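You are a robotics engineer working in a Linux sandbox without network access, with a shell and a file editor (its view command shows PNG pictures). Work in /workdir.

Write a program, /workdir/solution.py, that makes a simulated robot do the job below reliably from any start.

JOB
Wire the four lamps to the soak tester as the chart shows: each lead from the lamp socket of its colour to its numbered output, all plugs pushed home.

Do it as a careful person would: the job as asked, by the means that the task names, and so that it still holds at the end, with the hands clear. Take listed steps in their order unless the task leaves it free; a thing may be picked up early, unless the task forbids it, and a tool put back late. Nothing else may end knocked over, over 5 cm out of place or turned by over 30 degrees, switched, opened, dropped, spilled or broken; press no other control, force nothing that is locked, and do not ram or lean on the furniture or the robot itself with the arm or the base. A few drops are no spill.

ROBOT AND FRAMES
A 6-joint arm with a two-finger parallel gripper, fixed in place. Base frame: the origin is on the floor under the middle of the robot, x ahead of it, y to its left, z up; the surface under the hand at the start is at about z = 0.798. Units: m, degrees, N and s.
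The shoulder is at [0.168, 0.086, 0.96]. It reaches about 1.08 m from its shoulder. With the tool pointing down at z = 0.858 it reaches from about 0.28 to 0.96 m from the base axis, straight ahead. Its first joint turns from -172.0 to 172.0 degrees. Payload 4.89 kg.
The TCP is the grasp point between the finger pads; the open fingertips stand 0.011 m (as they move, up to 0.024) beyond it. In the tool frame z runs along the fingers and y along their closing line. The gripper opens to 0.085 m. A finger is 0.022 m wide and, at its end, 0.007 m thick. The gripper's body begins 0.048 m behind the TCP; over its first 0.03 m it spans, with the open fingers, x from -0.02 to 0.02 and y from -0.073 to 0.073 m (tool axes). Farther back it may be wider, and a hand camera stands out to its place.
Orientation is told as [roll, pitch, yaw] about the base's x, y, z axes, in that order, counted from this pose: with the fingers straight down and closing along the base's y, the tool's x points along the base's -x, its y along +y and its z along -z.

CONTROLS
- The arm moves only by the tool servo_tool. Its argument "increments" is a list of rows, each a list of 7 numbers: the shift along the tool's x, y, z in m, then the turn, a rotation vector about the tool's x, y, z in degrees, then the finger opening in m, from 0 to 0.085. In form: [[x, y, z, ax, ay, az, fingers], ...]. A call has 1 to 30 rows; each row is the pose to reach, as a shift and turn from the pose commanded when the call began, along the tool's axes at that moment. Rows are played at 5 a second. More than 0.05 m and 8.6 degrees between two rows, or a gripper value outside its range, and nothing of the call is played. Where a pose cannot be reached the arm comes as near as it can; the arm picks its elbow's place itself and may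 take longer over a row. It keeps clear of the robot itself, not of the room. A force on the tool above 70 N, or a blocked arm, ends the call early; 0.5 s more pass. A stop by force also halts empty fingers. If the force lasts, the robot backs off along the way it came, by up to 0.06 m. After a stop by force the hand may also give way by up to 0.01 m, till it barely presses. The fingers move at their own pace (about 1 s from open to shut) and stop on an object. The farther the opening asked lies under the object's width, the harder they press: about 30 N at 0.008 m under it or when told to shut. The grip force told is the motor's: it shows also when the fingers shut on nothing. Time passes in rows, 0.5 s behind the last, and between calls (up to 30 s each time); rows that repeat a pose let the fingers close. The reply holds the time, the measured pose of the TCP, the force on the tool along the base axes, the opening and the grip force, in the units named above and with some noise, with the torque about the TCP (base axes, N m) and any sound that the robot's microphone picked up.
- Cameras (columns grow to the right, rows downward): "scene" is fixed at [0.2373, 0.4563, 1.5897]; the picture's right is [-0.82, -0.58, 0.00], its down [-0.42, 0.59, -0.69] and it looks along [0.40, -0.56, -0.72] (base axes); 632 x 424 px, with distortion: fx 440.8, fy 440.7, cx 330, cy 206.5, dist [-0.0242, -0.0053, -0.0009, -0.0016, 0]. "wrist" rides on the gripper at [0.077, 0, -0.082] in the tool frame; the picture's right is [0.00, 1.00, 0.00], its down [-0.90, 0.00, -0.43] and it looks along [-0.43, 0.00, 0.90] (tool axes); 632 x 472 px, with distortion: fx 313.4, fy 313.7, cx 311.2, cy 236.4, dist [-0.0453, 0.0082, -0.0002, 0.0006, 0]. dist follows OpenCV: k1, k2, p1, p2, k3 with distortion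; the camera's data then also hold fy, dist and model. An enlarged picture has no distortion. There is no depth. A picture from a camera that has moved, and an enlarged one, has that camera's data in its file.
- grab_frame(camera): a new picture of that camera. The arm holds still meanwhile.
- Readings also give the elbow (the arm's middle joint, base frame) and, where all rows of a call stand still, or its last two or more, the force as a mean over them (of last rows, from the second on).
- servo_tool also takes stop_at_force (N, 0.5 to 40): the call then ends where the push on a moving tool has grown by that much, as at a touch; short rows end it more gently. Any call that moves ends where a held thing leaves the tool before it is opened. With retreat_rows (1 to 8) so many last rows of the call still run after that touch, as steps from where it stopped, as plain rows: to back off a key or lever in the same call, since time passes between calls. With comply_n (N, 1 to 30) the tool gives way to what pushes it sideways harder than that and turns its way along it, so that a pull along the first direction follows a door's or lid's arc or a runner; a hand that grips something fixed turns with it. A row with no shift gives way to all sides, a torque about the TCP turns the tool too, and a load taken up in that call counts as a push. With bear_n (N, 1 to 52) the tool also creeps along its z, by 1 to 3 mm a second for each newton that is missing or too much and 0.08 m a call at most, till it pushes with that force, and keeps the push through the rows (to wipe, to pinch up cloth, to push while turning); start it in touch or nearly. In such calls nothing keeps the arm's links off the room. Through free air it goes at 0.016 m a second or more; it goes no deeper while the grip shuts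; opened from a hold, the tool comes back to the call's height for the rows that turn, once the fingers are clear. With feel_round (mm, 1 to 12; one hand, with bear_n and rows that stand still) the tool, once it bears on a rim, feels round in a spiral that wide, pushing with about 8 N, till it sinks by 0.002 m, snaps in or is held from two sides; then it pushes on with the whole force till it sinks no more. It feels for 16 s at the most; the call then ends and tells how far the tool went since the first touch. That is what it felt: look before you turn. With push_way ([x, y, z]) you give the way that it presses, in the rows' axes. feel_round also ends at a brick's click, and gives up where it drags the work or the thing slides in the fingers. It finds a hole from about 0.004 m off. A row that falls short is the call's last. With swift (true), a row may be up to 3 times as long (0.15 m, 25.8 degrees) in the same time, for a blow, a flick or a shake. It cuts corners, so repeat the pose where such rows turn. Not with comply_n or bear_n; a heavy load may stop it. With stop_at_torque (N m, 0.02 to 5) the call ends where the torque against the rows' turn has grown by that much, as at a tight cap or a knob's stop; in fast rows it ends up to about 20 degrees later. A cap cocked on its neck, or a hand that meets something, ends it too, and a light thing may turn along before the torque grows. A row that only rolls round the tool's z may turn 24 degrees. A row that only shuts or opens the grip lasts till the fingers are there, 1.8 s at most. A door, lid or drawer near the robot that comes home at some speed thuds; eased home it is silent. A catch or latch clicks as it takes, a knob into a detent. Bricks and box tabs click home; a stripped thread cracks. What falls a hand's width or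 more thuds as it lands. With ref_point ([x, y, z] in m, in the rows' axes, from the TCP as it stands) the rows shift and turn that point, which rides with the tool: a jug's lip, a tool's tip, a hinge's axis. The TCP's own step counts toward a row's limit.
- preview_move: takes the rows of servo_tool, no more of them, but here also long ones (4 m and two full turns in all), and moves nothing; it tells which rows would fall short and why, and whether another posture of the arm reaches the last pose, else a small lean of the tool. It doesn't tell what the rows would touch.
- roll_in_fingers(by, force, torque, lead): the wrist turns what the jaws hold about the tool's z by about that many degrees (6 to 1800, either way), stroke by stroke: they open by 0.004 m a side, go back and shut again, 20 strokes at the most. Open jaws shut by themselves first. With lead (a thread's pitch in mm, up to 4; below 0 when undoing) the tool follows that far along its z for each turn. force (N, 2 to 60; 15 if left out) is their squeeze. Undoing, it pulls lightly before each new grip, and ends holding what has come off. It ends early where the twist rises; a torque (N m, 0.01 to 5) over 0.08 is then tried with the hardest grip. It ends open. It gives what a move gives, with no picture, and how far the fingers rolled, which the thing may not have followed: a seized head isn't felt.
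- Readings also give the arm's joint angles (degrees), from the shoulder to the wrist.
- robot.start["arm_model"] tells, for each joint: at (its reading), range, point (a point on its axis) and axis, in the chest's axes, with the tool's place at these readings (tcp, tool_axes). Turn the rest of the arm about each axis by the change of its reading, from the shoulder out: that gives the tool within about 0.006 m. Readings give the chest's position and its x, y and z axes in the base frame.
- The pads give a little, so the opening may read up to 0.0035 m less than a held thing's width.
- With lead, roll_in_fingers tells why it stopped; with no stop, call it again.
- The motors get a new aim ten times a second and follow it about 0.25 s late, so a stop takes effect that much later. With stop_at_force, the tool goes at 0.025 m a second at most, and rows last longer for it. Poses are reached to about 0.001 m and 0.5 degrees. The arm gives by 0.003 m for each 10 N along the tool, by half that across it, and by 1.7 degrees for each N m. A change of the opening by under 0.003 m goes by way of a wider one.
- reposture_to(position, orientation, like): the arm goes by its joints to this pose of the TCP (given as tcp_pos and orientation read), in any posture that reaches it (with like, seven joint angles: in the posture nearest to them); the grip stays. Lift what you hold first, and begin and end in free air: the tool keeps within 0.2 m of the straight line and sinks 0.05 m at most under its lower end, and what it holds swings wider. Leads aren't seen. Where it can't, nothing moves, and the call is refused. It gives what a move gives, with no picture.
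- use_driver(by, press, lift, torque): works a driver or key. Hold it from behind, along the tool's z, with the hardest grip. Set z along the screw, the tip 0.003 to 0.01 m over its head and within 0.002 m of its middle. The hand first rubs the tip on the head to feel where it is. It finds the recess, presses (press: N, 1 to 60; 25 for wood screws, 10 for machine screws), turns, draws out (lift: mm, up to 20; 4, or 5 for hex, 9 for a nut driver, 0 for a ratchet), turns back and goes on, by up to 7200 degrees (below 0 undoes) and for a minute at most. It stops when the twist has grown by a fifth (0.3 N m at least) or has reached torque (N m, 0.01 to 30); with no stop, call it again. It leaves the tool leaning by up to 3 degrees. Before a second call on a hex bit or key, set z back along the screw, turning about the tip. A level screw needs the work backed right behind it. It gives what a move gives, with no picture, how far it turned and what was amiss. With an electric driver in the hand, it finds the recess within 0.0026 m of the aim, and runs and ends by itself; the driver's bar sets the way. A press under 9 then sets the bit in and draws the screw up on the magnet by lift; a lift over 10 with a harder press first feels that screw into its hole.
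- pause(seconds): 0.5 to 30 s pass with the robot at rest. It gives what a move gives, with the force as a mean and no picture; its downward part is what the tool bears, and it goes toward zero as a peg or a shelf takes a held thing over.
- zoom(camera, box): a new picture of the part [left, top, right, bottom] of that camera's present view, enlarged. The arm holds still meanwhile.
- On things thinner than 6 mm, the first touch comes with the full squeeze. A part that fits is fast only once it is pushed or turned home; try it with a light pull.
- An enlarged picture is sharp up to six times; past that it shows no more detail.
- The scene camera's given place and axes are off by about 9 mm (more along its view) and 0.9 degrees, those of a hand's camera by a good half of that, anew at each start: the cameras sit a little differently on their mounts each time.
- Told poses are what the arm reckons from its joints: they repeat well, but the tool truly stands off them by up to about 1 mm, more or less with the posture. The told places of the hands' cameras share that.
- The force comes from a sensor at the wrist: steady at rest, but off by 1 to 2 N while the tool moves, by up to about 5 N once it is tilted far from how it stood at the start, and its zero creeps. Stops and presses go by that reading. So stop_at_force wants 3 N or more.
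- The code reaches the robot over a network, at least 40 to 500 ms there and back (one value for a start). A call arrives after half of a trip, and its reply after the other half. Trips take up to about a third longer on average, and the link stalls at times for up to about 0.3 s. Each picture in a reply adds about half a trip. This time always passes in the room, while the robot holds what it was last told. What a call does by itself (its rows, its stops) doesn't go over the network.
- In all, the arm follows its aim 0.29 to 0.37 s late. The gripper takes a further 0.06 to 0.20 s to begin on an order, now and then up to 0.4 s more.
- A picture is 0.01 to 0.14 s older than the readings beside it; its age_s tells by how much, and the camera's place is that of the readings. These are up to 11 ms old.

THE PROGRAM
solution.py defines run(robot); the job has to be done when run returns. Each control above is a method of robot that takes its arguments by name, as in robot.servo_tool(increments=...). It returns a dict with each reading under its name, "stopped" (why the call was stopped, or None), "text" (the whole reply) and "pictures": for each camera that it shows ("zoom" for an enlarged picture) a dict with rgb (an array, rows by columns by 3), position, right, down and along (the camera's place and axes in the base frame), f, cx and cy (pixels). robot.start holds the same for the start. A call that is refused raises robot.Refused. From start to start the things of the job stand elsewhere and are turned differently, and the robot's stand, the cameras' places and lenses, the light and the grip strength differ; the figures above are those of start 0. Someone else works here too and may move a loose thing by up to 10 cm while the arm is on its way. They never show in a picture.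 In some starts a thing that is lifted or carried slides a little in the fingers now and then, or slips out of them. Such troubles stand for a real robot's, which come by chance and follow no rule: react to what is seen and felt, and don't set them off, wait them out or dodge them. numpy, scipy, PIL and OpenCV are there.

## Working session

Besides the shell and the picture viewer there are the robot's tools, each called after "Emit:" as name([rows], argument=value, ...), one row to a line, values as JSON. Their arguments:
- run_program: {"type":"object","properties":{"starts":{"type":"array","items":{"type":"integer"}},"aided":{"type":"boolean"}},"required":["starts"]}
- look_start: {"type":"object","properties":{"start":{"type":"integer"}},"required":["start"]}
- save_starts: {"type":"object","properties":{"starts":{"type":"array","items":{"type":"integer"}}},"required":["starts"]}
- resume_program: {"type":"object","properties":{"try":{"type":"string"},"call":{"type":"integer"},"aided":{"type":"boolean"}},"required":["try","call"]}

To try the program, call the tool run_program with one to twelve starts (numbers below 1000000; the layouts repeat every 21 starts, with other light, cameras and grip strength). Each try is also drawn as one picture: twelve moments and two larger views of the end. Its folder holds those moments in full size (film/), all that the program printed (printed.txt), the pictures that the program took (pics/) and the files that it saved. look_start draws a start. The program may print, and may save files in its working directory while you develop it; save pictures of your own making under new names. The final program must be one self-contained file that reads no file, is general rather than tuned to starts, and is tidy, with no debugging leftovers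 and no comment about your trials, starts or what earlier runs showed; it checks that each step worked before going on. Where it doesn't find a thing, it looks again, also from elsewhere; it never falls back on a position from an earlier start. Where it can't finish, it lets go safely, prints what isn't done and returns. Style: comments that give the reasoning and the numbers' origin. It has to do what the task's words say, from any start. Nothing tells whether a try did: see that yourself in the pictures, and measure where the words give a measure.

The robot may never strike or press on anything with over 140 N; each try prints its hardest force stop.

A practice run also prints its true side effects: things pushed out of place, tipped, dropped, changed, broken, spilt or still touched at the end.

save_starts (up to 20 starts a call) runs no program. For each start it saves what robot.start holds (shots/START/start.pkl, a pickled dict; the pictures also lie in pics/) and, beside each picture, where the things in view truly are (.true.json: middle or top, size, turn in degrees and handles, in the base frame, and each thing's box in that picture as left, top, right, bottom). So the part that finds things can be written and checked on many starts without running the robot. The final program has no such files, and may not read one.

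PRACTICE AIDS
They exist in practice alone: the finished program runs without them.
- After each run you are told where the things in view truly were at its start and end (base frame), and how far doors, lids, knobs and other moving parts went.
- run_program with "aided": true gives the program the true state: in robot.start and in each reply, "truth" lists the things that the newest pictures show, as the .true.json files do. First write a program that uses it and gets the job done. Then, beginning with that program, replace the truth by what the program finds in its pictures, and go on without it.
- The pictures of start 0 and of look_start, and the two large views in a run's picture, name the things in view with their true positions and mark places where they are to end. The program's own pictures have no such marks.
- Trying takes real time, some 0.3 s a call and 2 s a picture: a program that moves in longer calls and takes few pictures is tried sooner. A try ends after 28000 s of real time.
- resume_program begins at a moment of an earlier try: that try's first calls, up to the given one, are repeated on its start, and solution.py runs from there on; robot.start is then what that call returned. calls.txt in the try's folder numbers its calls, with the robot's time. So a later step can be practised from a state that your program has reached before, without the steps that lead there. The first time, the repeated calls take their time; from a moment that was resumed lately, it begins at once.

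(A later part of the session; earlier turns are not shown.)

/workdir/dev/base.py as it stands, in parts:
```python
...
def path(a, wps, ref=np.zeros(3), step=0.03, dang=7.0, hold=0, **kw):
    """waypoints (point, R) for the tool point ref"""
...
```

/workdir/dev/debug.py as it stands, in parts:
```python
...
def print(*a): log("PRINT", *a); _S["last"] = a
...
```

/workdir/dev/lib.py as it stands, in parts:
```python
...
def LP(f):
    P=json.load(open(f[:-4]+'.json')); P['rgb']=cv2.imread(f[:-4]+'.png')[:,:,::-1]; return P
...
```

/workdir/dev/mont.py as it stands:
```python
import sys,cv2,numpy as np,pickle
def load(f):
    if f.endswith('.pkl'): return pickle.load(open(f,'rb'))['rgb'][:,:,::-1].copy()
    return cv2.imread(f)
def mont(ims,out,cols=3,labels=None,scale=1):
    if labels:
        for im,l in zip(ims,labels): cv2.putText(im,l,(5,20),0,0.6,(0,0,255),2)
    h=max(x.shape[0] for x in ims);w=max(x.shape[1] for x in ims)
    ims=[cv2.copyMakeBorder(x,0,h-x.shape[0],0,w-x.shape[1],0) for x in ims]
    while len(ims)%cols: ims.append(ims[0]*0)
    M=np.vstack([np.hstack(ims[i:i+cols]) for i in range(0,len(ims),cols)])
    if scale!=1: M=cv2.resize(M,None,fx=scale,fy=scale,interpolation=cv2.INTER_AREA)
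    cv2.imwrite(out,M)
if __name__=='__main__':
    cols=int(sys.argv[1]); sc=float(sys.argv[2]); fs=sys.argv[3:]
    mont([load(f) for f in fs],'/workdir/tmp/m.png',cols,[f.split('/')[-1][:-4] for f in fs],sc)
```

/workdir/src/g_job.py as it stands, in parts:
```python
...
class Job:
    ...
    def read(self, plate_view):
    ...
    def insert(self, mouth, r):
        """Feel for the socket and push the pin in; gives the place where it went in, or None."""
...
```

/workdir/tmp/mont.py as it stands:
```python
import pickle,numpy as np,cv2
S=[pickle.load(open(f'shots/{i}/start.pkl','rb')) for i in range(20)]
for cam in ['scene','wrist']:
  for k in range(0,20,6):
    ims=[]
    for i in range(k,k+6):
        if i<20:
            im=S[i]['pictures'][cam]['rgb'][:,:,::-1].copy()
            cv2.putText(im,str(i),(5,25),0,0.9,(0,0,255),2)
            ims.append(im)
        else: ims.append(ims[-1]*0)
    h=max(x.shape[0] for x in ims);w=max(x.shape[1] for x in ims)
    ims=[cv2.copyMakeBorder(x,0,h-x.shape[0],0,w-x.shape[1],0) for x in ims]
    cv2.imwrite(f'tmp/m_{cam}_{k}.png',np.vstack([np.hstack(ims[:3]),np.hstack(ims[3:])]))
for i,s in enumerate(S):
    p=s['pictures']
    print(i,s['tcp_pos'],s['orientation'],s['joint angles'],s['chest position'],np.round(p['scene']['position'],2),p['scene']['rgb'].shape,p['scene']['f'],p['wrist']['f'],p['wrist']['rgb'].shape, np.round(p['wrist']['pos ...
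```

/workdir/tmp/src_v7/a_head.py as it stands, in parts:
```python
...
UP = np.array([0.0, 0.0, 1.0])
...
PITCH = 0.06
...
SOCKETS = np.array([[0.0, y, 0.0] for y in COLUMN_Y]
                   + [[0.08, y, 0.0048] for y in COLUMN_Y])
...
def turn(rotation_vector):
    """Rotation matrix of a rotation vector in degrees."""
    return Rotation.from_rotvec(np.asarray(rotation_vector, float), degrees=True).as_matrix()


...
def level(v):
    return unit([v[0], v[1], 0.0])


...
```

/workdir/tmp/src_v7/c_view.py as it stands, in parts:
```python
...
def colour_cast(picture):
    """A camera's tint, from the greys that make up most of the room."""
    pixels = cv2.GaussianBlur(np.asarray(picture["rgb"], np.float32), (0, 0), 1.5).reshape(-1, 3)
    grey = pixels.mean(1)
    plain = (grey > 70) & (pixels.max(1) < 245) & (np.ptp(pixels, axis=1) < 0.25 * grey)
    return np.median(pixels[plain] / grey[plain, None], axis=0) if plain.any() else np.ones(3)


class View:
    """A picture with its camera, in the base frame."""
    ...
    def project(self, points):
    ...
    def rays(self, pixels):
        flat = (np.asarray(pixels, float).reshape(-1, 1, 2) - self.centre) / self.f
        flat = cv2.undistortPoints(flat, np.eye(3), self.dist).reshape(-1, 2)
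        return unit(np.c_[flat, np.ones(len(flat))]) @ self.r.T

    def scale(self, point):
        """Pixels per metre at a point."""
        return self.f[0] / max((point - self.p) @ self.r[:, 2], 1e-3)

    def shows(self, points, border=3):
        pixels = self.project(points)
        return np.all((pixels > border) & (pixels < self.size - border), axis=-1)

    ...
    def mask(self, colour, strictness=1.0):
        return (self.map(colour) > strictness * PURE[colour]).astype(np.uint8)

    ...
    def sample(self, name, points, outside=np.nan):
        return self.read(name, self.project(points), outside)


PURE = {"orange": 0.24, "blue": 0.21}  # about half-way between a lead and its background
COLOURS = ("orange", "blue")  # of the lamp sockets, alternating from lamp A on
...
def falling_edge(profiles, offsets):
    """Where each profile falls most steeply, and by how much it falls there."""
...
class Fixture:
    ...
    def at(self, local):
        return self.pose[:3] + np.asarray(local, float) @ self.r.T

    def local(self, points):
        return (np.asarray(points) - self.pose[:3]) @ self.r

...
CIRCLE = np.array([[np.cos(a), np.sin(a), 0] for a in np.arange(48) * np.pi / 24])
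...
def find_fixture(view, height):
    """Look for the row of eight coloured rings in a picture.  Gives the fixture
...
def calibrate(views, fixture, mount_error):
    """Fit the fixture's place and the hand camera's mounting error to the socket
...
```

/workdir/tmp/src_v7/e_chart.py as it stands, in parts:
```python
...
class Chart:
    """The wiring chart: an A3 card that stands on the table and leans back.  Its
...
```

```bash
cd /workdir; cp solution.py tmp/sol_037.py; cp -r src tmp/src_v8; ls runs/037_start114 runs/037_start114/film; ls runs/037_start114/pics | tail -42 | grep png | tr '\n' ' '; cat runs/037_start114/printed.txt; wc -l runs/037_start114/calls.txt; sed -n '415,525p' runs/037_start114/calls.txt | cut -c1-150; cat dev/pics.py
```

```text
runs/037_start114:
calls.txt
film
film.png
pics
printed.txt
solution.py

runs/037_start114/film:
00_0s.png
01_26s.png
02_75s.png
03_102s.png
04_156s.png
05_201s.png
06_288s.png
07_357s.png
08_512s.png
09_635s.png
10_839s.png
11_933s.png
451_zoom.png 463_wrist.png 466_zoom.png 487_wrist.png 490_zoom.png 500_zoom.png 505_zoom.png 509_zoom.png 523_zoom.png 526_zoom.png 530_zoom.png 539_zoom.png 541_zoom.png 552_zoom.png 555_zoom.png 558_zoom.png 561_zoom.png 564_zoom.png 567_zoom.png 570_zoom.png 573_zoom.png Output 1: the lead is caught on something.
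All eight leads are plugged in as the chart shows.
525 runs/037_start114/calls.txt
415 749.9 s servo_tool
416 750.0 s grab_frame
417 750.3 s preview_move
418 755.0 s servo_tool
419 755.1 s zoom
420 756.4 s servo_tool
421 758.4 s servo_tool
422 759.9 s servo_tool
423 760.1 s preview_move
424 765.8 s servo_tool
425 767.5 s servo_tool
426 768.6 s pause
427 768.8 s preview_move
428 785.0 s servo_tool
429 786.3 s servo_tool
430 789.2 s servo_tool
431 793.8 s pause
432 798.9 s servo_tool
433 801.0 s servo_tool
434 802.4 s servo_tool
435 802.5 s preview_move
436 804.0 s servo_tool
437 804.1 s preview_move
438 807.0 s servo_tool
439 807.1 s grab_frame
440 807.4 s preview_move
441 811.1 s servo_tool
442 811.2 s zoom
443 812.7 s servo_tool
444 814.6 s servo_tool
445 815.9 s servo_tool
446 816.1 s preview_move
447 832.0 s servo_tool
448 834.0 s servo_tool
449 839.5 s servo_tool
450 846.1 s pause
451 846.2 s zoom
452 846.4 s preview_move
453 850.3 s servo_tool
454 854.4 s servo_tool
455 855.9 s servo_tool
456 856.0 s zoom
457 856.2 s preview_move
458 857.3 s servo_tool
459 859.0 s servo_tool
460 859.1 s zoom
461 860.5 s servo_tool
462 862.3 s servo_tool
463 863.6 s servo_tool
464 864.9 s servo_tool
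465 866.6 s servo_tool
466 867.9 s servo_tool
467 869.7 s servo_tool
468 871.2 s servo_tool
469 872.7 s servo_tool
470 872.8 s preview_move
471 874.4 s servo_tool
472 874.5 s preview_move
473 878.1 s servo_tool
474 878.2 s zoom
475 878.4 s preview_move
476 882.5 s servo_tool
477 882.6 s zoom
478 882.9 s preview_move
479 887.8 s servo_tool
480 887.9 s zoom
481 889.3 s servo_tool
482 891.3 s servo_tool
483 892.6 s servo_tool
484 892.7 s preview_move
485 896.2 s servo_tool
486 896.3 s preview_move
487 897.6 s servo_tool
488 899.4 s servo_tool
489 899.5 s zoom
490 900.9 s servo_tool
491 901.0 s zoom
492 902.4 s servo_tool
493 904.1 s servo_tool
494 905.4 s servo_tool
495 907.1 s servo_tool
496 908.6 s servo_tool
497 910.0 s servo_tool
498 910.1 s preview_move
499 911.6 s servo_tool
500 911.7 s preview_move
501 913.4 s servo_tool
502 913.5 s zoom
503 913.7 s preview_move
504 915.6 s servo_tool
505 915.7 s zoom
506 915.9 s preview_move
507 917.8 s servo_tool
508 917.9 s zoom
509 918.0 s preview_move
510 920.0 s servo_tool
511 920.0 s zoom
512 920.2 s preview_move
513 922.7 s servo_tool
514 922.8 s zoom
515 923.0 s preview_move
516 924.9 s servo_tool
517 925.0 s zoom
518 925.2 s preview_move
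519 927.1 s servo_tool
520 927.2 s zoom
521 927.4 s preview_move
522 930.3 s servo_tool
523 930.4 s zoom
524 930.5 s preview_move
525 933.1 s servo_tool
exec(open('/workdir/dev/lib.py').read())
# pics.py RUN cols scale n n n ...   (or RUN:n)
d=sys.argv[1]; cols=int(sys.argv[2]); sc=float(sys.argv[3]); ims=[];lab=[]
for a in sys.argv[4:]:
    dd,n=(a.split(':') if ':' in a else (d,a))
    R=Run(dd); ims.append(cv2.imread(R.files[int(n)-1])); lab.append(a)
mont(ims,'/workdir/tmp/m.png',cols,lab,sc)
```

View /workdir/runs/037_start114/film.png

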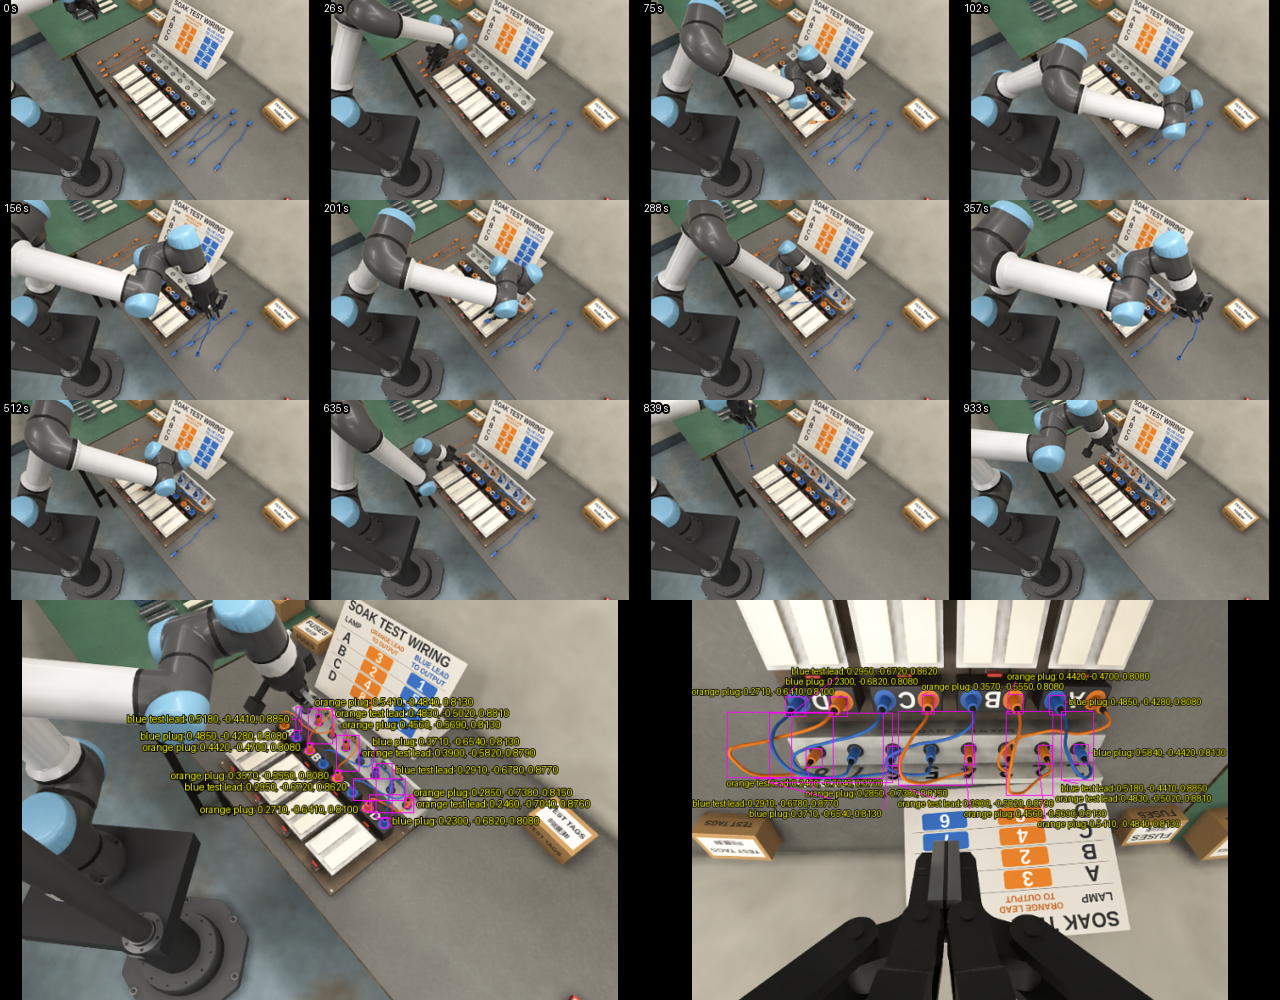

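```bash
cd /workdir; cat dev/lib.py | head -60; ls runs/037_start114/pics/*.png | wc -l; ls runs/037_start114/pics/*.png | tail -22 | nl -v $(( $(ls runs/037_start114/pics/*.png | wc -l) - 21 ))
```

```text
import pickle,time,json,glob,sys,os
for f in sorted(glob.glob('/workdir/src/*.py')): exec(compile(open(f).read(),f,'exec'))
np.set_printoptions(precision=4,suppress=True,linewidth=170)
sys.path.insert(0,'/workdir/dev')
from mont import mont
def L(f): return pickle.load(open(f,'rb'))
def LP(f):
    P=json.load(open(f[:-4]+'.json')); P['rgb']=cv2.imread(f[:-4]+'.png')[:,:,::-1]; return P
def draw(im,view,plug,c=(0,255,0),s=1):
    pts=outline(plug,view.p)[0]
    for u in (view.project(pts)+.5)*s-.5: cv2.circle(im,(int(u[0]*16),int(u[1]*16)),10,c,-1,cv2.LINE_AA,4)
    u=(view.project(plug.tip)+.5)*s-.5; cv2.circle(im,(int(u[0]),int(u[1])),2,(0,0,255),-1)
def bgr(v): return np.ascontiguousarray(np.clip(v.rgb[:,:,::-1],0,255)).astype(np.uint8)
def SV(i,cam):
    P=L(f'shots/{i}/start.pkl')['pictures'][cam]; return View(P,colour_cast(P))
import re
def logfile(d): return (glob.glob(d+'/log.txt')+glob.glob(d+'/*/log.txt')+[d+'/printed.txt'])[0]
class Run:
    def __init__(s,d):
        s.d='/workdir/runs/'+d if not d.startswith('/') else d
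        l=[x for x in open(logfile(s.d)) if ' CAL ' in x][-1]
        a=[np.array(eval(x)) for x in re.findall(r'\[[^\[\]]*,[^\[\]]*\]',l)]
        s.fx=Fixture(a[0]); s.me=a[1]; s.cast=a[2]
        s.files=sorted(glob.glob(s.d+'/pics/*.png'),key=lambda f:(int(os.path.basename(f).split('_')[0]),f))[2:]
    def p(s,n):
        "n-th picture the program took (1-based, as in the log)"
        return View(LP(s.files[n-1]),s.cast,s.me)
91
    70	runs/037_start114/pics/442_zoom.png
    71	runs/037_start114/pics/451_zoom.png
    72	runs/037_start114/pics/463_wrist.png
    73	runs/037_start114/pics/466_zoom.png
    74	runs/037_start114/pics/487_wrist.png
    75	runs/037_start114/pics/490_zoom.png
    76	runs/037_start114/pics/500_zoom.png
    77	runs/037_start114/pics/505_zoom.png
    78	runs/037_start114/pics/509_zoom.png
    79	runs/037_start114/pics/523_zoom.png
    80	runs/037_start114/pics/526_zoom.png
    81	runs/037_start114/pics/530_zoom.png
    82	runs/037_start114/pics/539_zoom.png
    83	runs/037_start114/pics/541_zoom.png
    84	runs/037_start114/pics/552_zoom.png
    85	runs/037_start114/pics/555_zoom.png
    86	runs/037_start114/pics/558_zoom.png
    87	runs/037_start114/pics/561_zoom.png
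    88	runs/037_start114/pics/564_zoom.png
    89	runs/037_start114/pics/567_zoom.png
    90	runs/037_start114/pics/570_zoom.png
    91	runs/037_start114/pics/573_zoom.png
```

```bash
cd /workdir; cat > tmp/mm.py <<'E'
import sys,cv2,glob
sys.path.insert(0,'/workdir/dev')
from mont import mont
d=sys.argv[1]; cols=int(sys.argv[2]); sc=float(sys.argv[3])
fs=[glob.glob(f'/workdir/runs/{d}/pics/{int(n):03d}_*.png')[0] for n in sys.argv[4:]]
mont([cv2.imread(f) for f in fs],'/workdir/tmp/m.png',cols,sys.argv[4:],sc)
E
python3 tmp/mm.py 037_start114 3 0.75 463 466 487 490 561 564 567 570 573
```

```text
(no output)
```

View /workdir/tmp/m.png

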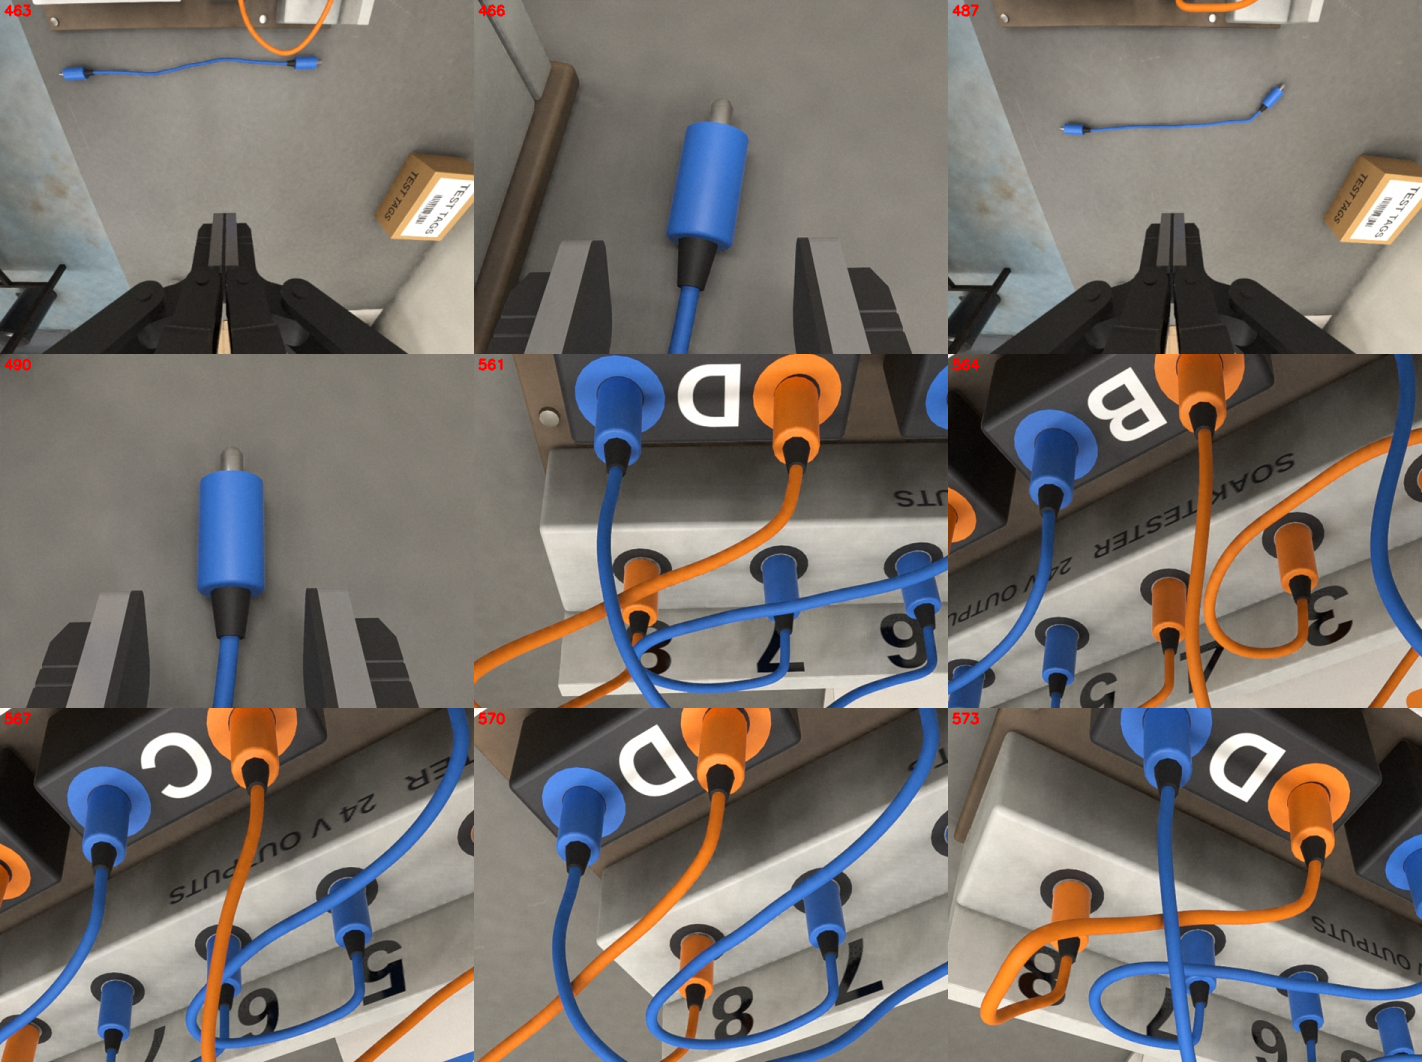

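```bash
cd /workdir; cat > tmp/i1.py <<'E'
exec(open('/workdir/dev/lib.py').read())
WIRING={10:0, 8:1, 9:2, 12:3, 11:4, 14:5, 15:6, 13:7}
def colour(s): return COLOURS[WIRING.get(s,s)%2]
class Clean:
    def __init__(s,d):
        s.d='/workdir/runs/'+d
        fs=sorted(glob.glob(s.d+'/pics/*.png'),key=lambda f:(int(os.path.basename(f).split('_')[0]),f))
        s.cast=colour_cast(LP([f for f in fs[:2] if 'wrist' in f][0])); s.files=fs[2:]
        wr=[f for f in s.files[:5]]
        views=[View(LP(f),s.cast) for f in wr[1:5]]
        fx,_=find_fixture(views[0],0.798)
        s.fx,s.me,s.mis=calibrate(views,fx,np.zeros(6))
    def p(s,n): return View(LP(s.files[n-1]),s.cast,s.me)
def foot_of(view,socket,colour,mouth):
    def coloured(points, name=colour):
        return view.sample(name, points, 0.0) > 0.8 * PURE[name]
    hole, heights = mouth + 0.0025 * CIRCLE[::4], np.arange(0.016, 0.038, 0.0002)
    if not view.shows(np.vstack([hole, mouth + 0.04 * UP])).all(): return None
    if np.mean([coloured(hole, name) for name in COLOURS]) < 0.05: return None
    near = [turn(UP * degrees) @ level(view.p - mouth) for degrees in (-20, 0, 20)]
    lines = mouth + 0.00475 * np.array(near)[:, None] + heights[:, None] * UP
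    bright = view.sample("bright", lines)
    foot, _ = falling_edge(bright.mean(0), heights)
    above, below = (np.abs(heights - foot - middle) < 0.002 for middle in (0.003, -0.003))
    if not (coloured(hole).mean() > 0.7 and coloured(lines)[:, below].sum() > 45 and above.sum() > 10
            and np.percentile(bright[:, above], 70) < 0.5 * np.median(bright[:, below])): return None
    return foot
def insp(R):
    out=[]
    for n in range(len(R.files),0,-1):
        v=R.p(n); l=R.fx.local(v.p)
        ax=v.r[:,2]; hit=R.fx.local(v.p+ax*(R.fx.pose[2]+0.025-v.p[2])/ax[2])
        if abs(hit[0]-0.04)>0.02 or abs(np.linalg.norm(l-hit)-0.27)>0.02: break
        out.append((n,v,hit[1]))
    return out[::-1]
if __name__=='__main__':
  for d in sys.argv[1:]:
    R=Clean(d); print(d,'misfit %.2f'%R.mis)
    for n,v,y in insp(R):
        res={s:foot_of(v,s,colour(s),R.fx.sockets[s]) for s in range(16) if abs(SOCKETS[s,1]-y)<PITCH}
        print('  ',n,' '.join('%d:%s'%(s,'-' if f is None else '%.1f'%(f*1e3)) for s,f in res.items()))
E
time python3 tmp/i1.py 037_start114 037_start105 037_start20 037_start109
```

```text
037_start114 misfit 0.05
037_start105 misfit 0.06
037_start20 misfit 0.07
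037_start109 misfit 0.06
real	0m2.249s
user	0m2.218s
sys	0m0.133s
```

```bash
cd /workdir; ls runs/037_start110/pics/*.png | head -22 | xargs -n1 basename | tr '\n' ' '
```

```text
000_scene.png 000_wrist.png 001_wrist.png 004_wrist.png 008_wrist.png 012_wrist.png 015_wrist.png 019_zoom.png 022_zoom.png 025_zoom.png 029_zoom.png 034_wrist.png 038_wrist.png 041_wrist.png 045_wrist.png 048_wrist.png 052_zoom.png 055_wrist.png 059_zoom.png 074_zoom.png 080_zoom.png 093_zoom.png 
```

```bash
cd /workdir; sed -i 's/ax=v.r\[:,2\]; hit/ax=v.rays(v.size\/2)[0]; hit/' tmp/i1.py; time python3 tmp/i1.py 037_start114 037_start105 037_start20 037_start109; python3 tmp/mm.py 037_start110 3 0.7 19 22 25 29 52 15
```

```text
037_start114 misfit 0.05
   82 0:26.3 1:27.1 8:26.6 9:26.2
   83 2:27.3 3:27.2 10:- 11:26.7
   84 4:27.2 5:27.3 12:- 13:26.7
   85 6:- 7:26.9 14:30.6 15:27.0
   86 2:27.2 3:26.9 10:26.7 11:26.6
   87 4:27.7 5:27.5 12:27.0 13:-
   88 6:- 7:26.6 14:26.9 15:27.4
   89 6:25.4 7:27.1 14:26.8 15:29.3
037_start105 misfit 0.06
   95 0:25.9 1:30.0 8:27.3 9:27.5
   96 2:26.0 3:27.1 10:- 11:27.5
   97 4:27.2 5:27.4 12:- 13:-
   98 6:26.2 7:26.5 14:27.6 15:26.8
   99 0:25.8 1:29.8 8:27.7 9:27.8
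   100 2:27.1 3:27.6 10:27.6 11:28.0
   101 4:27.4 5:27.5 12:28.1 13:-
   102 0:26.3 1:30.0 8:27.1 9:27.4
   103 4:26.7 5:26.8 12:26.9 13:26.5
   104 0:26.3 1:28.6 8:28.0 9:27.8
037_start20 misfit 0.07
   83 0:26.1 1:27.2 8:26.8 9:27.6
   84 2:26.1 3:26.3 10:26.9 11:26.9
   85 4:27.5 5:26.2 12:- 13:-
   86 6:27.0 7:26.0 14:34.4 15:27.7
   87 4:28.0 5:26.2 12:26.4 13:-
   88 6:27.2 7:26.3 14:26.5 15:-
   89 4:27.0 5:25.6 12:26.6 13:26.3
037_start109 misfit 0.06
   73 0:25.2 1:24.5 8:26.4 9:25.9
   74 2:24.8 3:27.3 10:- 11:26.5
   75 4:26.4 5:26.4 12:- 13:26.3
   76 6:25.7 7:26.3 14:29.3 15:26.0
   77 2:24.9 3:27.2 10:26.2 11:26.5
   78 4:26.7 5:26.6 12:26.6 13:26.4
   79 6:26.6 7:26.8 14:26.6 15:26.3
real	0m2.430s
user	0m2.548s
sys	0m0.080s
```

View /workdir/tmp/m.png

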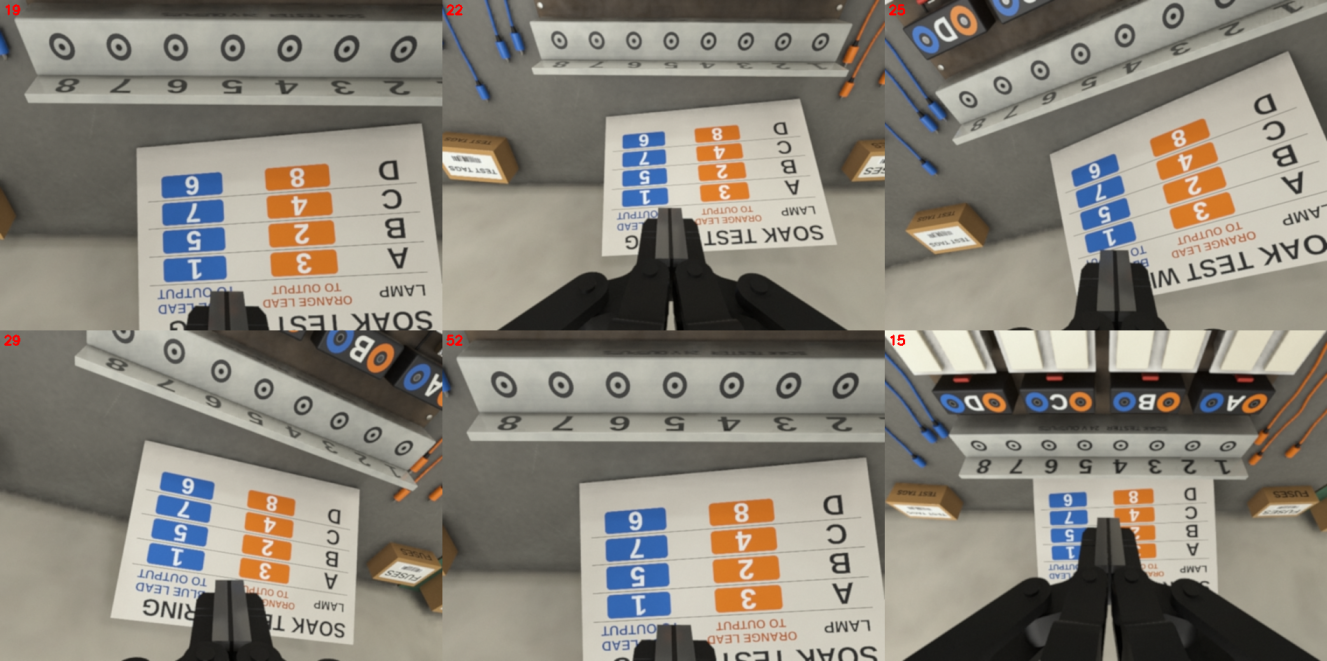

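```bash
cd /workdir; cat > tmp/i2.py <<'E'
exec(open('/workdir/tmp/i1.py').read().split("if __name__")[0])
ims=[];lab=[]
for a in sys.argv[1:]:
    d,n,s=a.split(':'); n=int(n); s=int(s)
    R=Clean(d); v=R.p(n); m=R.fx.sockets[s]
    c=v.project(m+0.013*UP); h=int(0.028*v.scale(m))
    im=cv2.warpAffine(bgr(v),np.array([[1,0,h-c[0]],[0,1,h-c[1]]])*(150/h),(300,300),flags=cv2.INTER_CUBIC)
    ims.append(im); lab.append(a[4:])
mont(ims,'/workdir/tmp/m.png',4,lab,1.0)
E
python3 tmp/i2.py 037_start105:95:1 037_start105:99:1 037_start105:102:1 037_start105:104:1 037_start114:85:6 037_start114:88:6 037_start114:89:6 037_start114:85:7 037_start114:85:15 037_start114:88:15 037_start114:89:15 037_start114:89:14 037_start109:73:0 037_start109:73:1 037_start109:74:2 037_start109:76:15
cat > tmp/i3.py <<'E'
exec(open('/workdir/tmp/i1.py').read().split("if __name__")[0])
R=Clean('037_start110'); print(R.fx.pose,R.me,R.mis)
fs=R.files
views=[View(LP(f),R.cast) for f in fs if os.path.basename(f)[:3] in('038','041','045','048')]
fx2,me2,mis=calibrate(views,R.fx,R.me); print(fx2.pose,me2,mis)
for n in (6,7,8,9,15):
  for fx,me in ((R.fx,R.me),(fx2,me2)):
    view=View(LP(fs[n-1]),R.cast,me); fixture=fx
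    pixels = np.zeros((8, 2))
    for first, colour in enumerate(COLOURS):
        shapes, _ = cv2.findContours(view.mask(colour, 0.7), cv2.RETR_EXTERNAL, cv2.CHAIN_APPROX_SIMPLE)
        fields = [cv2.moments(cv2.convexHull(shape)) for shape in shapes
                  if cv2.contourArea(shape) > max(150, 0.8 * cv2.contourArea(cv2.convexHull(shape)))]
        fields = sorted(fields, key=lambda m: -m["m00"])[:4]
        middles = np.array([[m["m10"] / m["m00"], m["m01"] / m["m00"]] for m in fields])
        pixels[first::2] = middles[np.argsort(-view.rays(middles)[:, 2])]
    fit = least_squares(lambda pose: (view.project(Chart(fixture, pose).at(Chart.FIELDS)) - pixels).ravel(),
                        [0.17, 0.0, 0.0], x_scale=[0.01, 0.01, 3.0])
    chart = Chart(fixture, fit.x)
    print(os.path.basename(fs[n-1]),fit.x,np.round(fit.fun/view.scale(chart.origin)*1e3,1))
E
python3 tmp/i3.py
```

```text
[ 0.6954 -0.2109  0.7953 -0.0313] [-0.003   0.0051  0.0091  0.0041  0.0485 -0.3809] 0.03885218073482122
[ 0.6955 -0.2107  0.795  -0.0854] [-0.0026  0.005   0.0092 -0.009  -0.0044 -0.3461] 0.04628547161507868
019_zoom.png [  0.3329   0.0382 -53.7726] [-139.5   51.3  -60.7  -44.6  412.    98.4  -33.1  -37.5  -97.8   29.7   -6.6  -30.   -75.7   45.6   19.1  -21.7]
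019_zoom.png [  0.3332   0.0383 -53.7681] [-139.6   51.3  -60.6  -44.6  412.2   98.4  -33.1  -37.5  -97.9   29.7   -6.6  -29.9  -75.8   45.6   19.1  -21.6]
022_zoom.png [0.2526 0.0482 8.3805] [  1.9  20.8  43.5  22.4 -26.5  25.5 -14.1 -16.9  26.1 -20.6 -13.4 -11.5 -28.8 -11.8  10.8  -9.5]
022_zoom.png [0.2528 0.0483 8.3869] [  1.9  20.8  43.6  22.3 -26.5  25.5 -14.1 -16.9  26.1 -20.6 -13.4 -11.5 -28.8 -11.8  10.8  -9.5]
025_zoom.png [ 0.1249 -0.0316 19.2006] [-73.5 -68.9 -58.1 -36.2 -79.1 -69.5 -62.6 -34.8 -84.2 -70.1 -66.6 -33.8 247.2 112.1 193.4 170.9]
025_zoom.png [ 0.1251 -0.0316 19.194 ] [-73.6 -68.9 -58.2 -36.3 -79.2 -69.5 -62.6 -34.8 -84.3 -70.1 -66.6 -33.8 247.3 112.2 193.5 170.9]
029_zoom.png [ 0.1553  0.047  27.8222] [-216.5  -84.1   65.7   -9.7   71.3  -89.4   56.1   -8.8   84.   -87.7   46.8   -8.4 -137.1  194.5   37.8   -8.6]
029_zoom.png [ 0.1554  0.0472 27.8193] [-216.6  -84.2   65.8   -9.7   71.3  -89.4   56.2   -8.8   84.   -87.7   46.9   -8.4 -137.2  194.6   37.9   -8.6]
052_zoom.png [0.2252 0.0424 6.0699] [-3.2 -3.4  2.6 -3.6 -2.5 -1.1  2.6 -1.4 -1.8  0.7  2.2  0.3 -1.3  1.9  1.5  1.7]
052_zoom.png [0.2255 0.0426 6.0666] [-3.2 -3.4  2.7 -3.7 -2.5 -1.2  2.6 -1.4 -1.8  0.7  2.2  0.3 -1.3  2.   1.6  1.7]
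```

View /workdir/tmp/m.png

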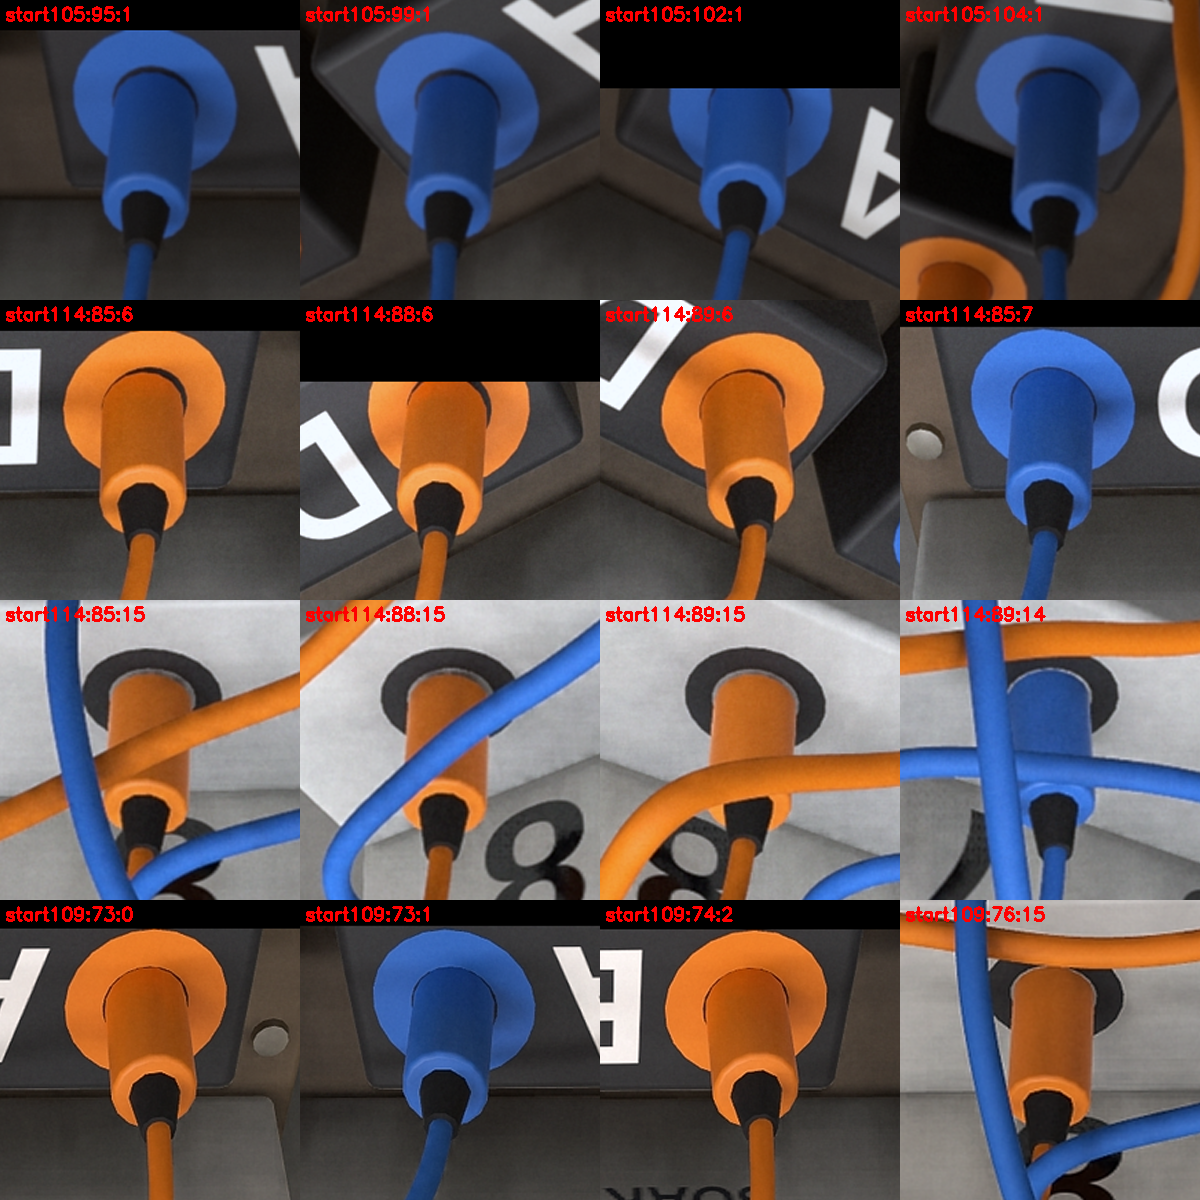

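```bash
cd /workdir; awk '{printf "%s:%s:%s ", $1,$2,substr($4,1,2)} NR%14==0{print ""}' runs/037_start105/calls.txt | tail -14; echo; python3 tmp/i1.py 037_start106 037_start107 037_start108 037_start110 037_start111 037_start112 037_start113 037_start115; ls runs/037_start105/pics/*.png | tail -24 | xargs -n1 basename | tr '\n' ' '
```

```text
421:693.2:se 422:693.3:pr 423:696.0:se 424:696.1:zo 425:696.2:pr 426:700.3:se 427:700.3:zo 428:700.6:pr 429:705.4:se 430:705.5:zo 431:706.8:se 432:708.9:se 433:710.1:se 434:710.2:pr 
435:713.7:se 436:713.8:pr 437:715.0:se 438:716.7:se 439:716.8:zo 440:718.1:se 441:719.7:se 442:721.0:se 443:722.7:se 444:724.1:se 445:725.4:se 446:725.5:pr 447:726.9:se 448:727.1:pr 
449:730.9:se 450:731.0:gr 451:731.3:pr 452:735.6:se 453:735.7:zo 454:736.8:se 455:738.7:se 456:740.4:se 457:740.5:pr 458:756.3:se 459:761.0:se 460:763.1:se 461:766.8:se 462:773.3:pa 
463:773.3:zo 464:773.5:pr 465:777.3:se 466:781.6:se 467:783.1:se 468:783.1:zo 469:784.5:se 470:784.5:zo 471:785.8:se 472:787.5:se 473:788.8:se 474:790.4:se 475:792.1:se 476:794.0:se 
477:794.0:pr 478:795.1:se 479:796.8:se 480:796.8:zo 481:798.1:se 482:799.8:se 483:801.1:se 484:802.8:se 485:804.4:se 486:805.7:se 487:805.7:pr 488:807.2:se 489:807.3:pr 490:810.6:se 
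491:810.6:zo 492:810.8:pr 493:814.8:se 494:814.9:zo 495:815.2:pr 496:819.6:se 497:819.7:zo 498:820.8:se 499:822.9:se 500:824.1:se 501:824.2:pr 502:827.9:se 503:827.9:pr 504:829.2:se 
505:830.9:se 506:830.9:zo 507:832.2:se 508:833.9:se 509:835.2:se 510:836.9:se 511:838.3:se 512:839.4:se 513:839.5:pr 514:840.9:se 515:841.1:pr 516:844.9:se 517:845.0:gr 518:845.2:pr 
519:849.9:se 520:849.9:zo 521:851.1:se 522:853.0:se 523:854.2:se 524:854.3:pr 525:871.1:se 526:872.4:se 527:878.5:se 528:885.0:pa 529:885.1:zo 530:885.2:pr 531:889.1:se 532:893.1:se 
533:894.6:se 534:894.7:zo 535:896.0:se 536:896.0:zo 537:897.4:se 538:899.0:se 539:900.3:se 540:902.0:se 541:903.4:se 542:905.1:se 543:905.2:pr 544:906.6:se 545:906.8:pr 546:910.2:se 
547:910.3:zo 548:910.4:pr 549:914.5:se 550:914.5:zo 551:914.8:pr 552:919.3:se 553:919.3:zo 554:920.7:se 555:922.7:se 556:924.0:se 557:924.1:pr 558:927.5:se 559:927.6:pr 560:928.9:se 
561:930.6:se 562:930.6:zo 563:931.9:se 564:932.0:zo 565:933.3:se 566:935.0:se 567:936.2:se 568:937.9:se 569:939.6:se 570:941.4:se 571:941.5:pr 572:942.6:se 573:944.2:se 574:944.3:zo 
575:945.6:se 576:947.3:se 577:948.5:se 578:950.2:se 579:951.7:se 580:953.4:se 581:953.4:pr 582:954.9:se 583:955.0:pr 584:956.6:se 585:956.7:zo 586:956.8:pr 587:958.7:se 588:958.7:zo 
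589:958.8:pr 590:960.7:se 591:960.7:zo 592:960.8:pr 593:962.7:se 594:962.7:zo 595:962.9:pr 596:965.9:se 597:966.0:zo 598:966.1:pr 599:968.0:se 600:968.1:zo 601:968.2:pr 602:970.0:se 
603:970.1:zo 604:970.2:pr 605:973.0:se 606:973.1:zo 607:973.2:pr 608:975.5:se 609:975.5:zo 610:975.6:pr 611:979.1:se 612:979.2:zo 613:979.3:pr 614:982.1:se 
037_start106 misfit 0.06
   82 0:26.7 1:27.5 8:26.9 9:27.7
   83 2:26.1 3:27.0 10:- 11:27.3
   84 4:27.4 5:28.9 12:- 13:26.3
   85 6:28.3 7:26.7 14:26.6 15:26.7
   86 2:26.6 3:27.2 10:27.3 11:27.6
   87 4:28.1 5:28.8 12:26.4 13:-
   88 4:27.0 5:29.3 12:26.9 13:26.5
   89 4:27.2 5:27.4 12:25.8 13:25.8
037_start107 misfit 0.06
   75 0:26.6 1:26.6 8:26.6 9:26.5
   76 2:27.7 3:26.6 10:- 11:26.7
   77 4:26.5 5:29.2 12:- 13:26.5
   78 6:26.8 7:27.7 14:26.6 15:26.5
   79 2:28.3 3:27.1 10:27.3 11:27.1
   80 4:27.3 5:29.1 12:26.9 13:26.9
   81 4:26.3 5:29.2 12:26.7 13:26.3
   82 4:27.1 5:28.0 12:26.5 13:26.8
037_start108 misfit 0.06
   75 0:26.6 1:27.4 8:26.8 9:26.1
   76 2:28.6 3:26.7 10:26.5 11:26.4
   77 4:29.3 5:25.6 12:- 13:26.4
   78 6:26.9 7:25.5 14:26.7 15:26.4
   79 4:29.9 5:25.9 12:26.5 13:28.3
   80 4:28.3 5:25.2 12:26.5 13:26.2
037_start110 misfit 0.04
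   89 0:27.2 1:26.8 8:27.4 9:27.5
   90 2:29.5 3:26.1 10:- 11:27.5
   91 4:29.4 5:28.3 12:- 13:26.6
   92 6:27.5 7:27.8 14:26.8 15:28.0
   93 2:30.2 3:26.2 10:27.7 11:27.7
   94 4:29.9 5:27.9 12:27.2 13:-
   95 2:28.5 3:25.6 10:26.6 11:26.9
   96 4:28.6 5:28.3 12:26.7 13:26.6
   97 4:28.7 5:27.5 12:27.4 13:26.8
   98 4:27.1 5:26.9 12:26.2 13:26.4
037_start111 misfit 0.03
   73 0:28.3 1:28.4 8:26.7 9:26.4
   74 2:28.5 3:29.1 10:- 11:26.6
   75 4:29.8 5:27.8 12:- 13:26.8
   76 6:28.6 7:28.4 14:27.7 15:26.9
   77 2:28.7 3:28.5 10:26.8 11:26.5
   78 4:29.8 5:27.3 12:26.6 13:26.4
   79 4:29.5 5:28.3 12:27.5 13:26.9
   80 4:27.9 5:26.7 12:26.3 13:26.4
037_start112 misfit 0.06
   73 0:26.4 1:25.9 8:26.9 9:27.4
   74 2:26.0 3:26.1 10:- 11:26.2
   75 4:26.5 5:26.9 12:- 13:26.4
   76 6:26.5 7:26.6 14:29.4 15:26.2
   77 2:26.7 3:26.5 10:28.1 11:26.1
   78 4:26.5 5:26.4 12:26.3 13:26.2
   79 6:26.2 7:26.5 14:26.4 15:25.8
037_start113 misfit 0.06
   78 0:27.8 1:27.0 8:27.1 9:27.0
   79 2:27.4 3:27.5 10:- 11:27.3
   80 4:27.8 5:27.7 12:- 13:-
   81 6:27.5 7:29.6 14:28.4 15:26.7
   82 2:27.5 3:27.0 10:27.3 11:26.7
   83 4:28.0 5:27.7 12:27.0 13:26.9
   84 6:28.1 7:29.4 14:26.9 15:26.8
   85 6:27.4 7:30.2 14:26.9 15:27.0
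   86 6:27.3 7:28.1 14:26.7 15:26.6
037_start115 misfit 0.07
   72 0:28.4 1:26.8 8:26.4 9:26.4
   73 2:26.9 3:26.8 10:- 11:26.9
   74 4:27.0 5:26.6 12:- 13:26.7
   75 6:26.9 7:26.6 14:26.9 15:27.0
   76 2:27.6 3:27.0 10:27.6 11:27.2
   77 4:27.3 5:26.8 12:27.4 13:26.7
540_zoom.png 544_zoom.png 553_zoom.png 564_wrist.png 567_zoom.png 577_zoom.png 582_zoom.png 584_zoom.png 595_zoom.png 598_zoom.png 602_zoom.png 611_zoom.png 613_zoom.png 623_zoom.png 634_zoom.png 637_zoom.png 640_zoom.png 643_zoom.png 646_zoom.png 650_zoom.png 653_zoom.png 656_zoom.png 659_zoom.png 662_zoom.png 
```

```bash
cd /workdir; python3 tmp/i2.py 037_start113:81:7 037_start113:84:7 037_start113:85:7 037_start113:86:7 037_start106:84:5 037_start106:88:5 037_start111:75:4 037_start111:79:4; cp tmp/m.png tmp/m1.png
cat > tmp/i4.py <<'E'
exec(open('/workdir/tmp/i1.py').read().split("if __name__")[0])
R=Clean('037_start110'); ims=[]
for n in (6,7,8,9,15):
    v=R.p(n); im=np.zeros(v.rgb.shape,np.uint8)
    for st,val in ((0.7,110),(1.0,255)):
        im[v.mask('blue',st)>0]=(val,val//2,0); im[v.mask('orange',st)>0]=(0,val//2,val)
    ims.append(im)
mont(ims,'/workdir/tmp/m2.png',3,list('abcde'),0.63)
a=cv2.imread('/workdir/tmp/m1.png'); b=cv2.imread('/workdir/tmp/m2.png'); w=max(a.shape[1],b.shape[1])
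cv2.imwrite('/workdir/tmp/m.png',np.vstack([np.pad(x,((0,0),(0,w-x.shape[1]),(0,0))) for x in (a,b)]))
E
python3 tmp/i4.py
```

```text
(no output)
```

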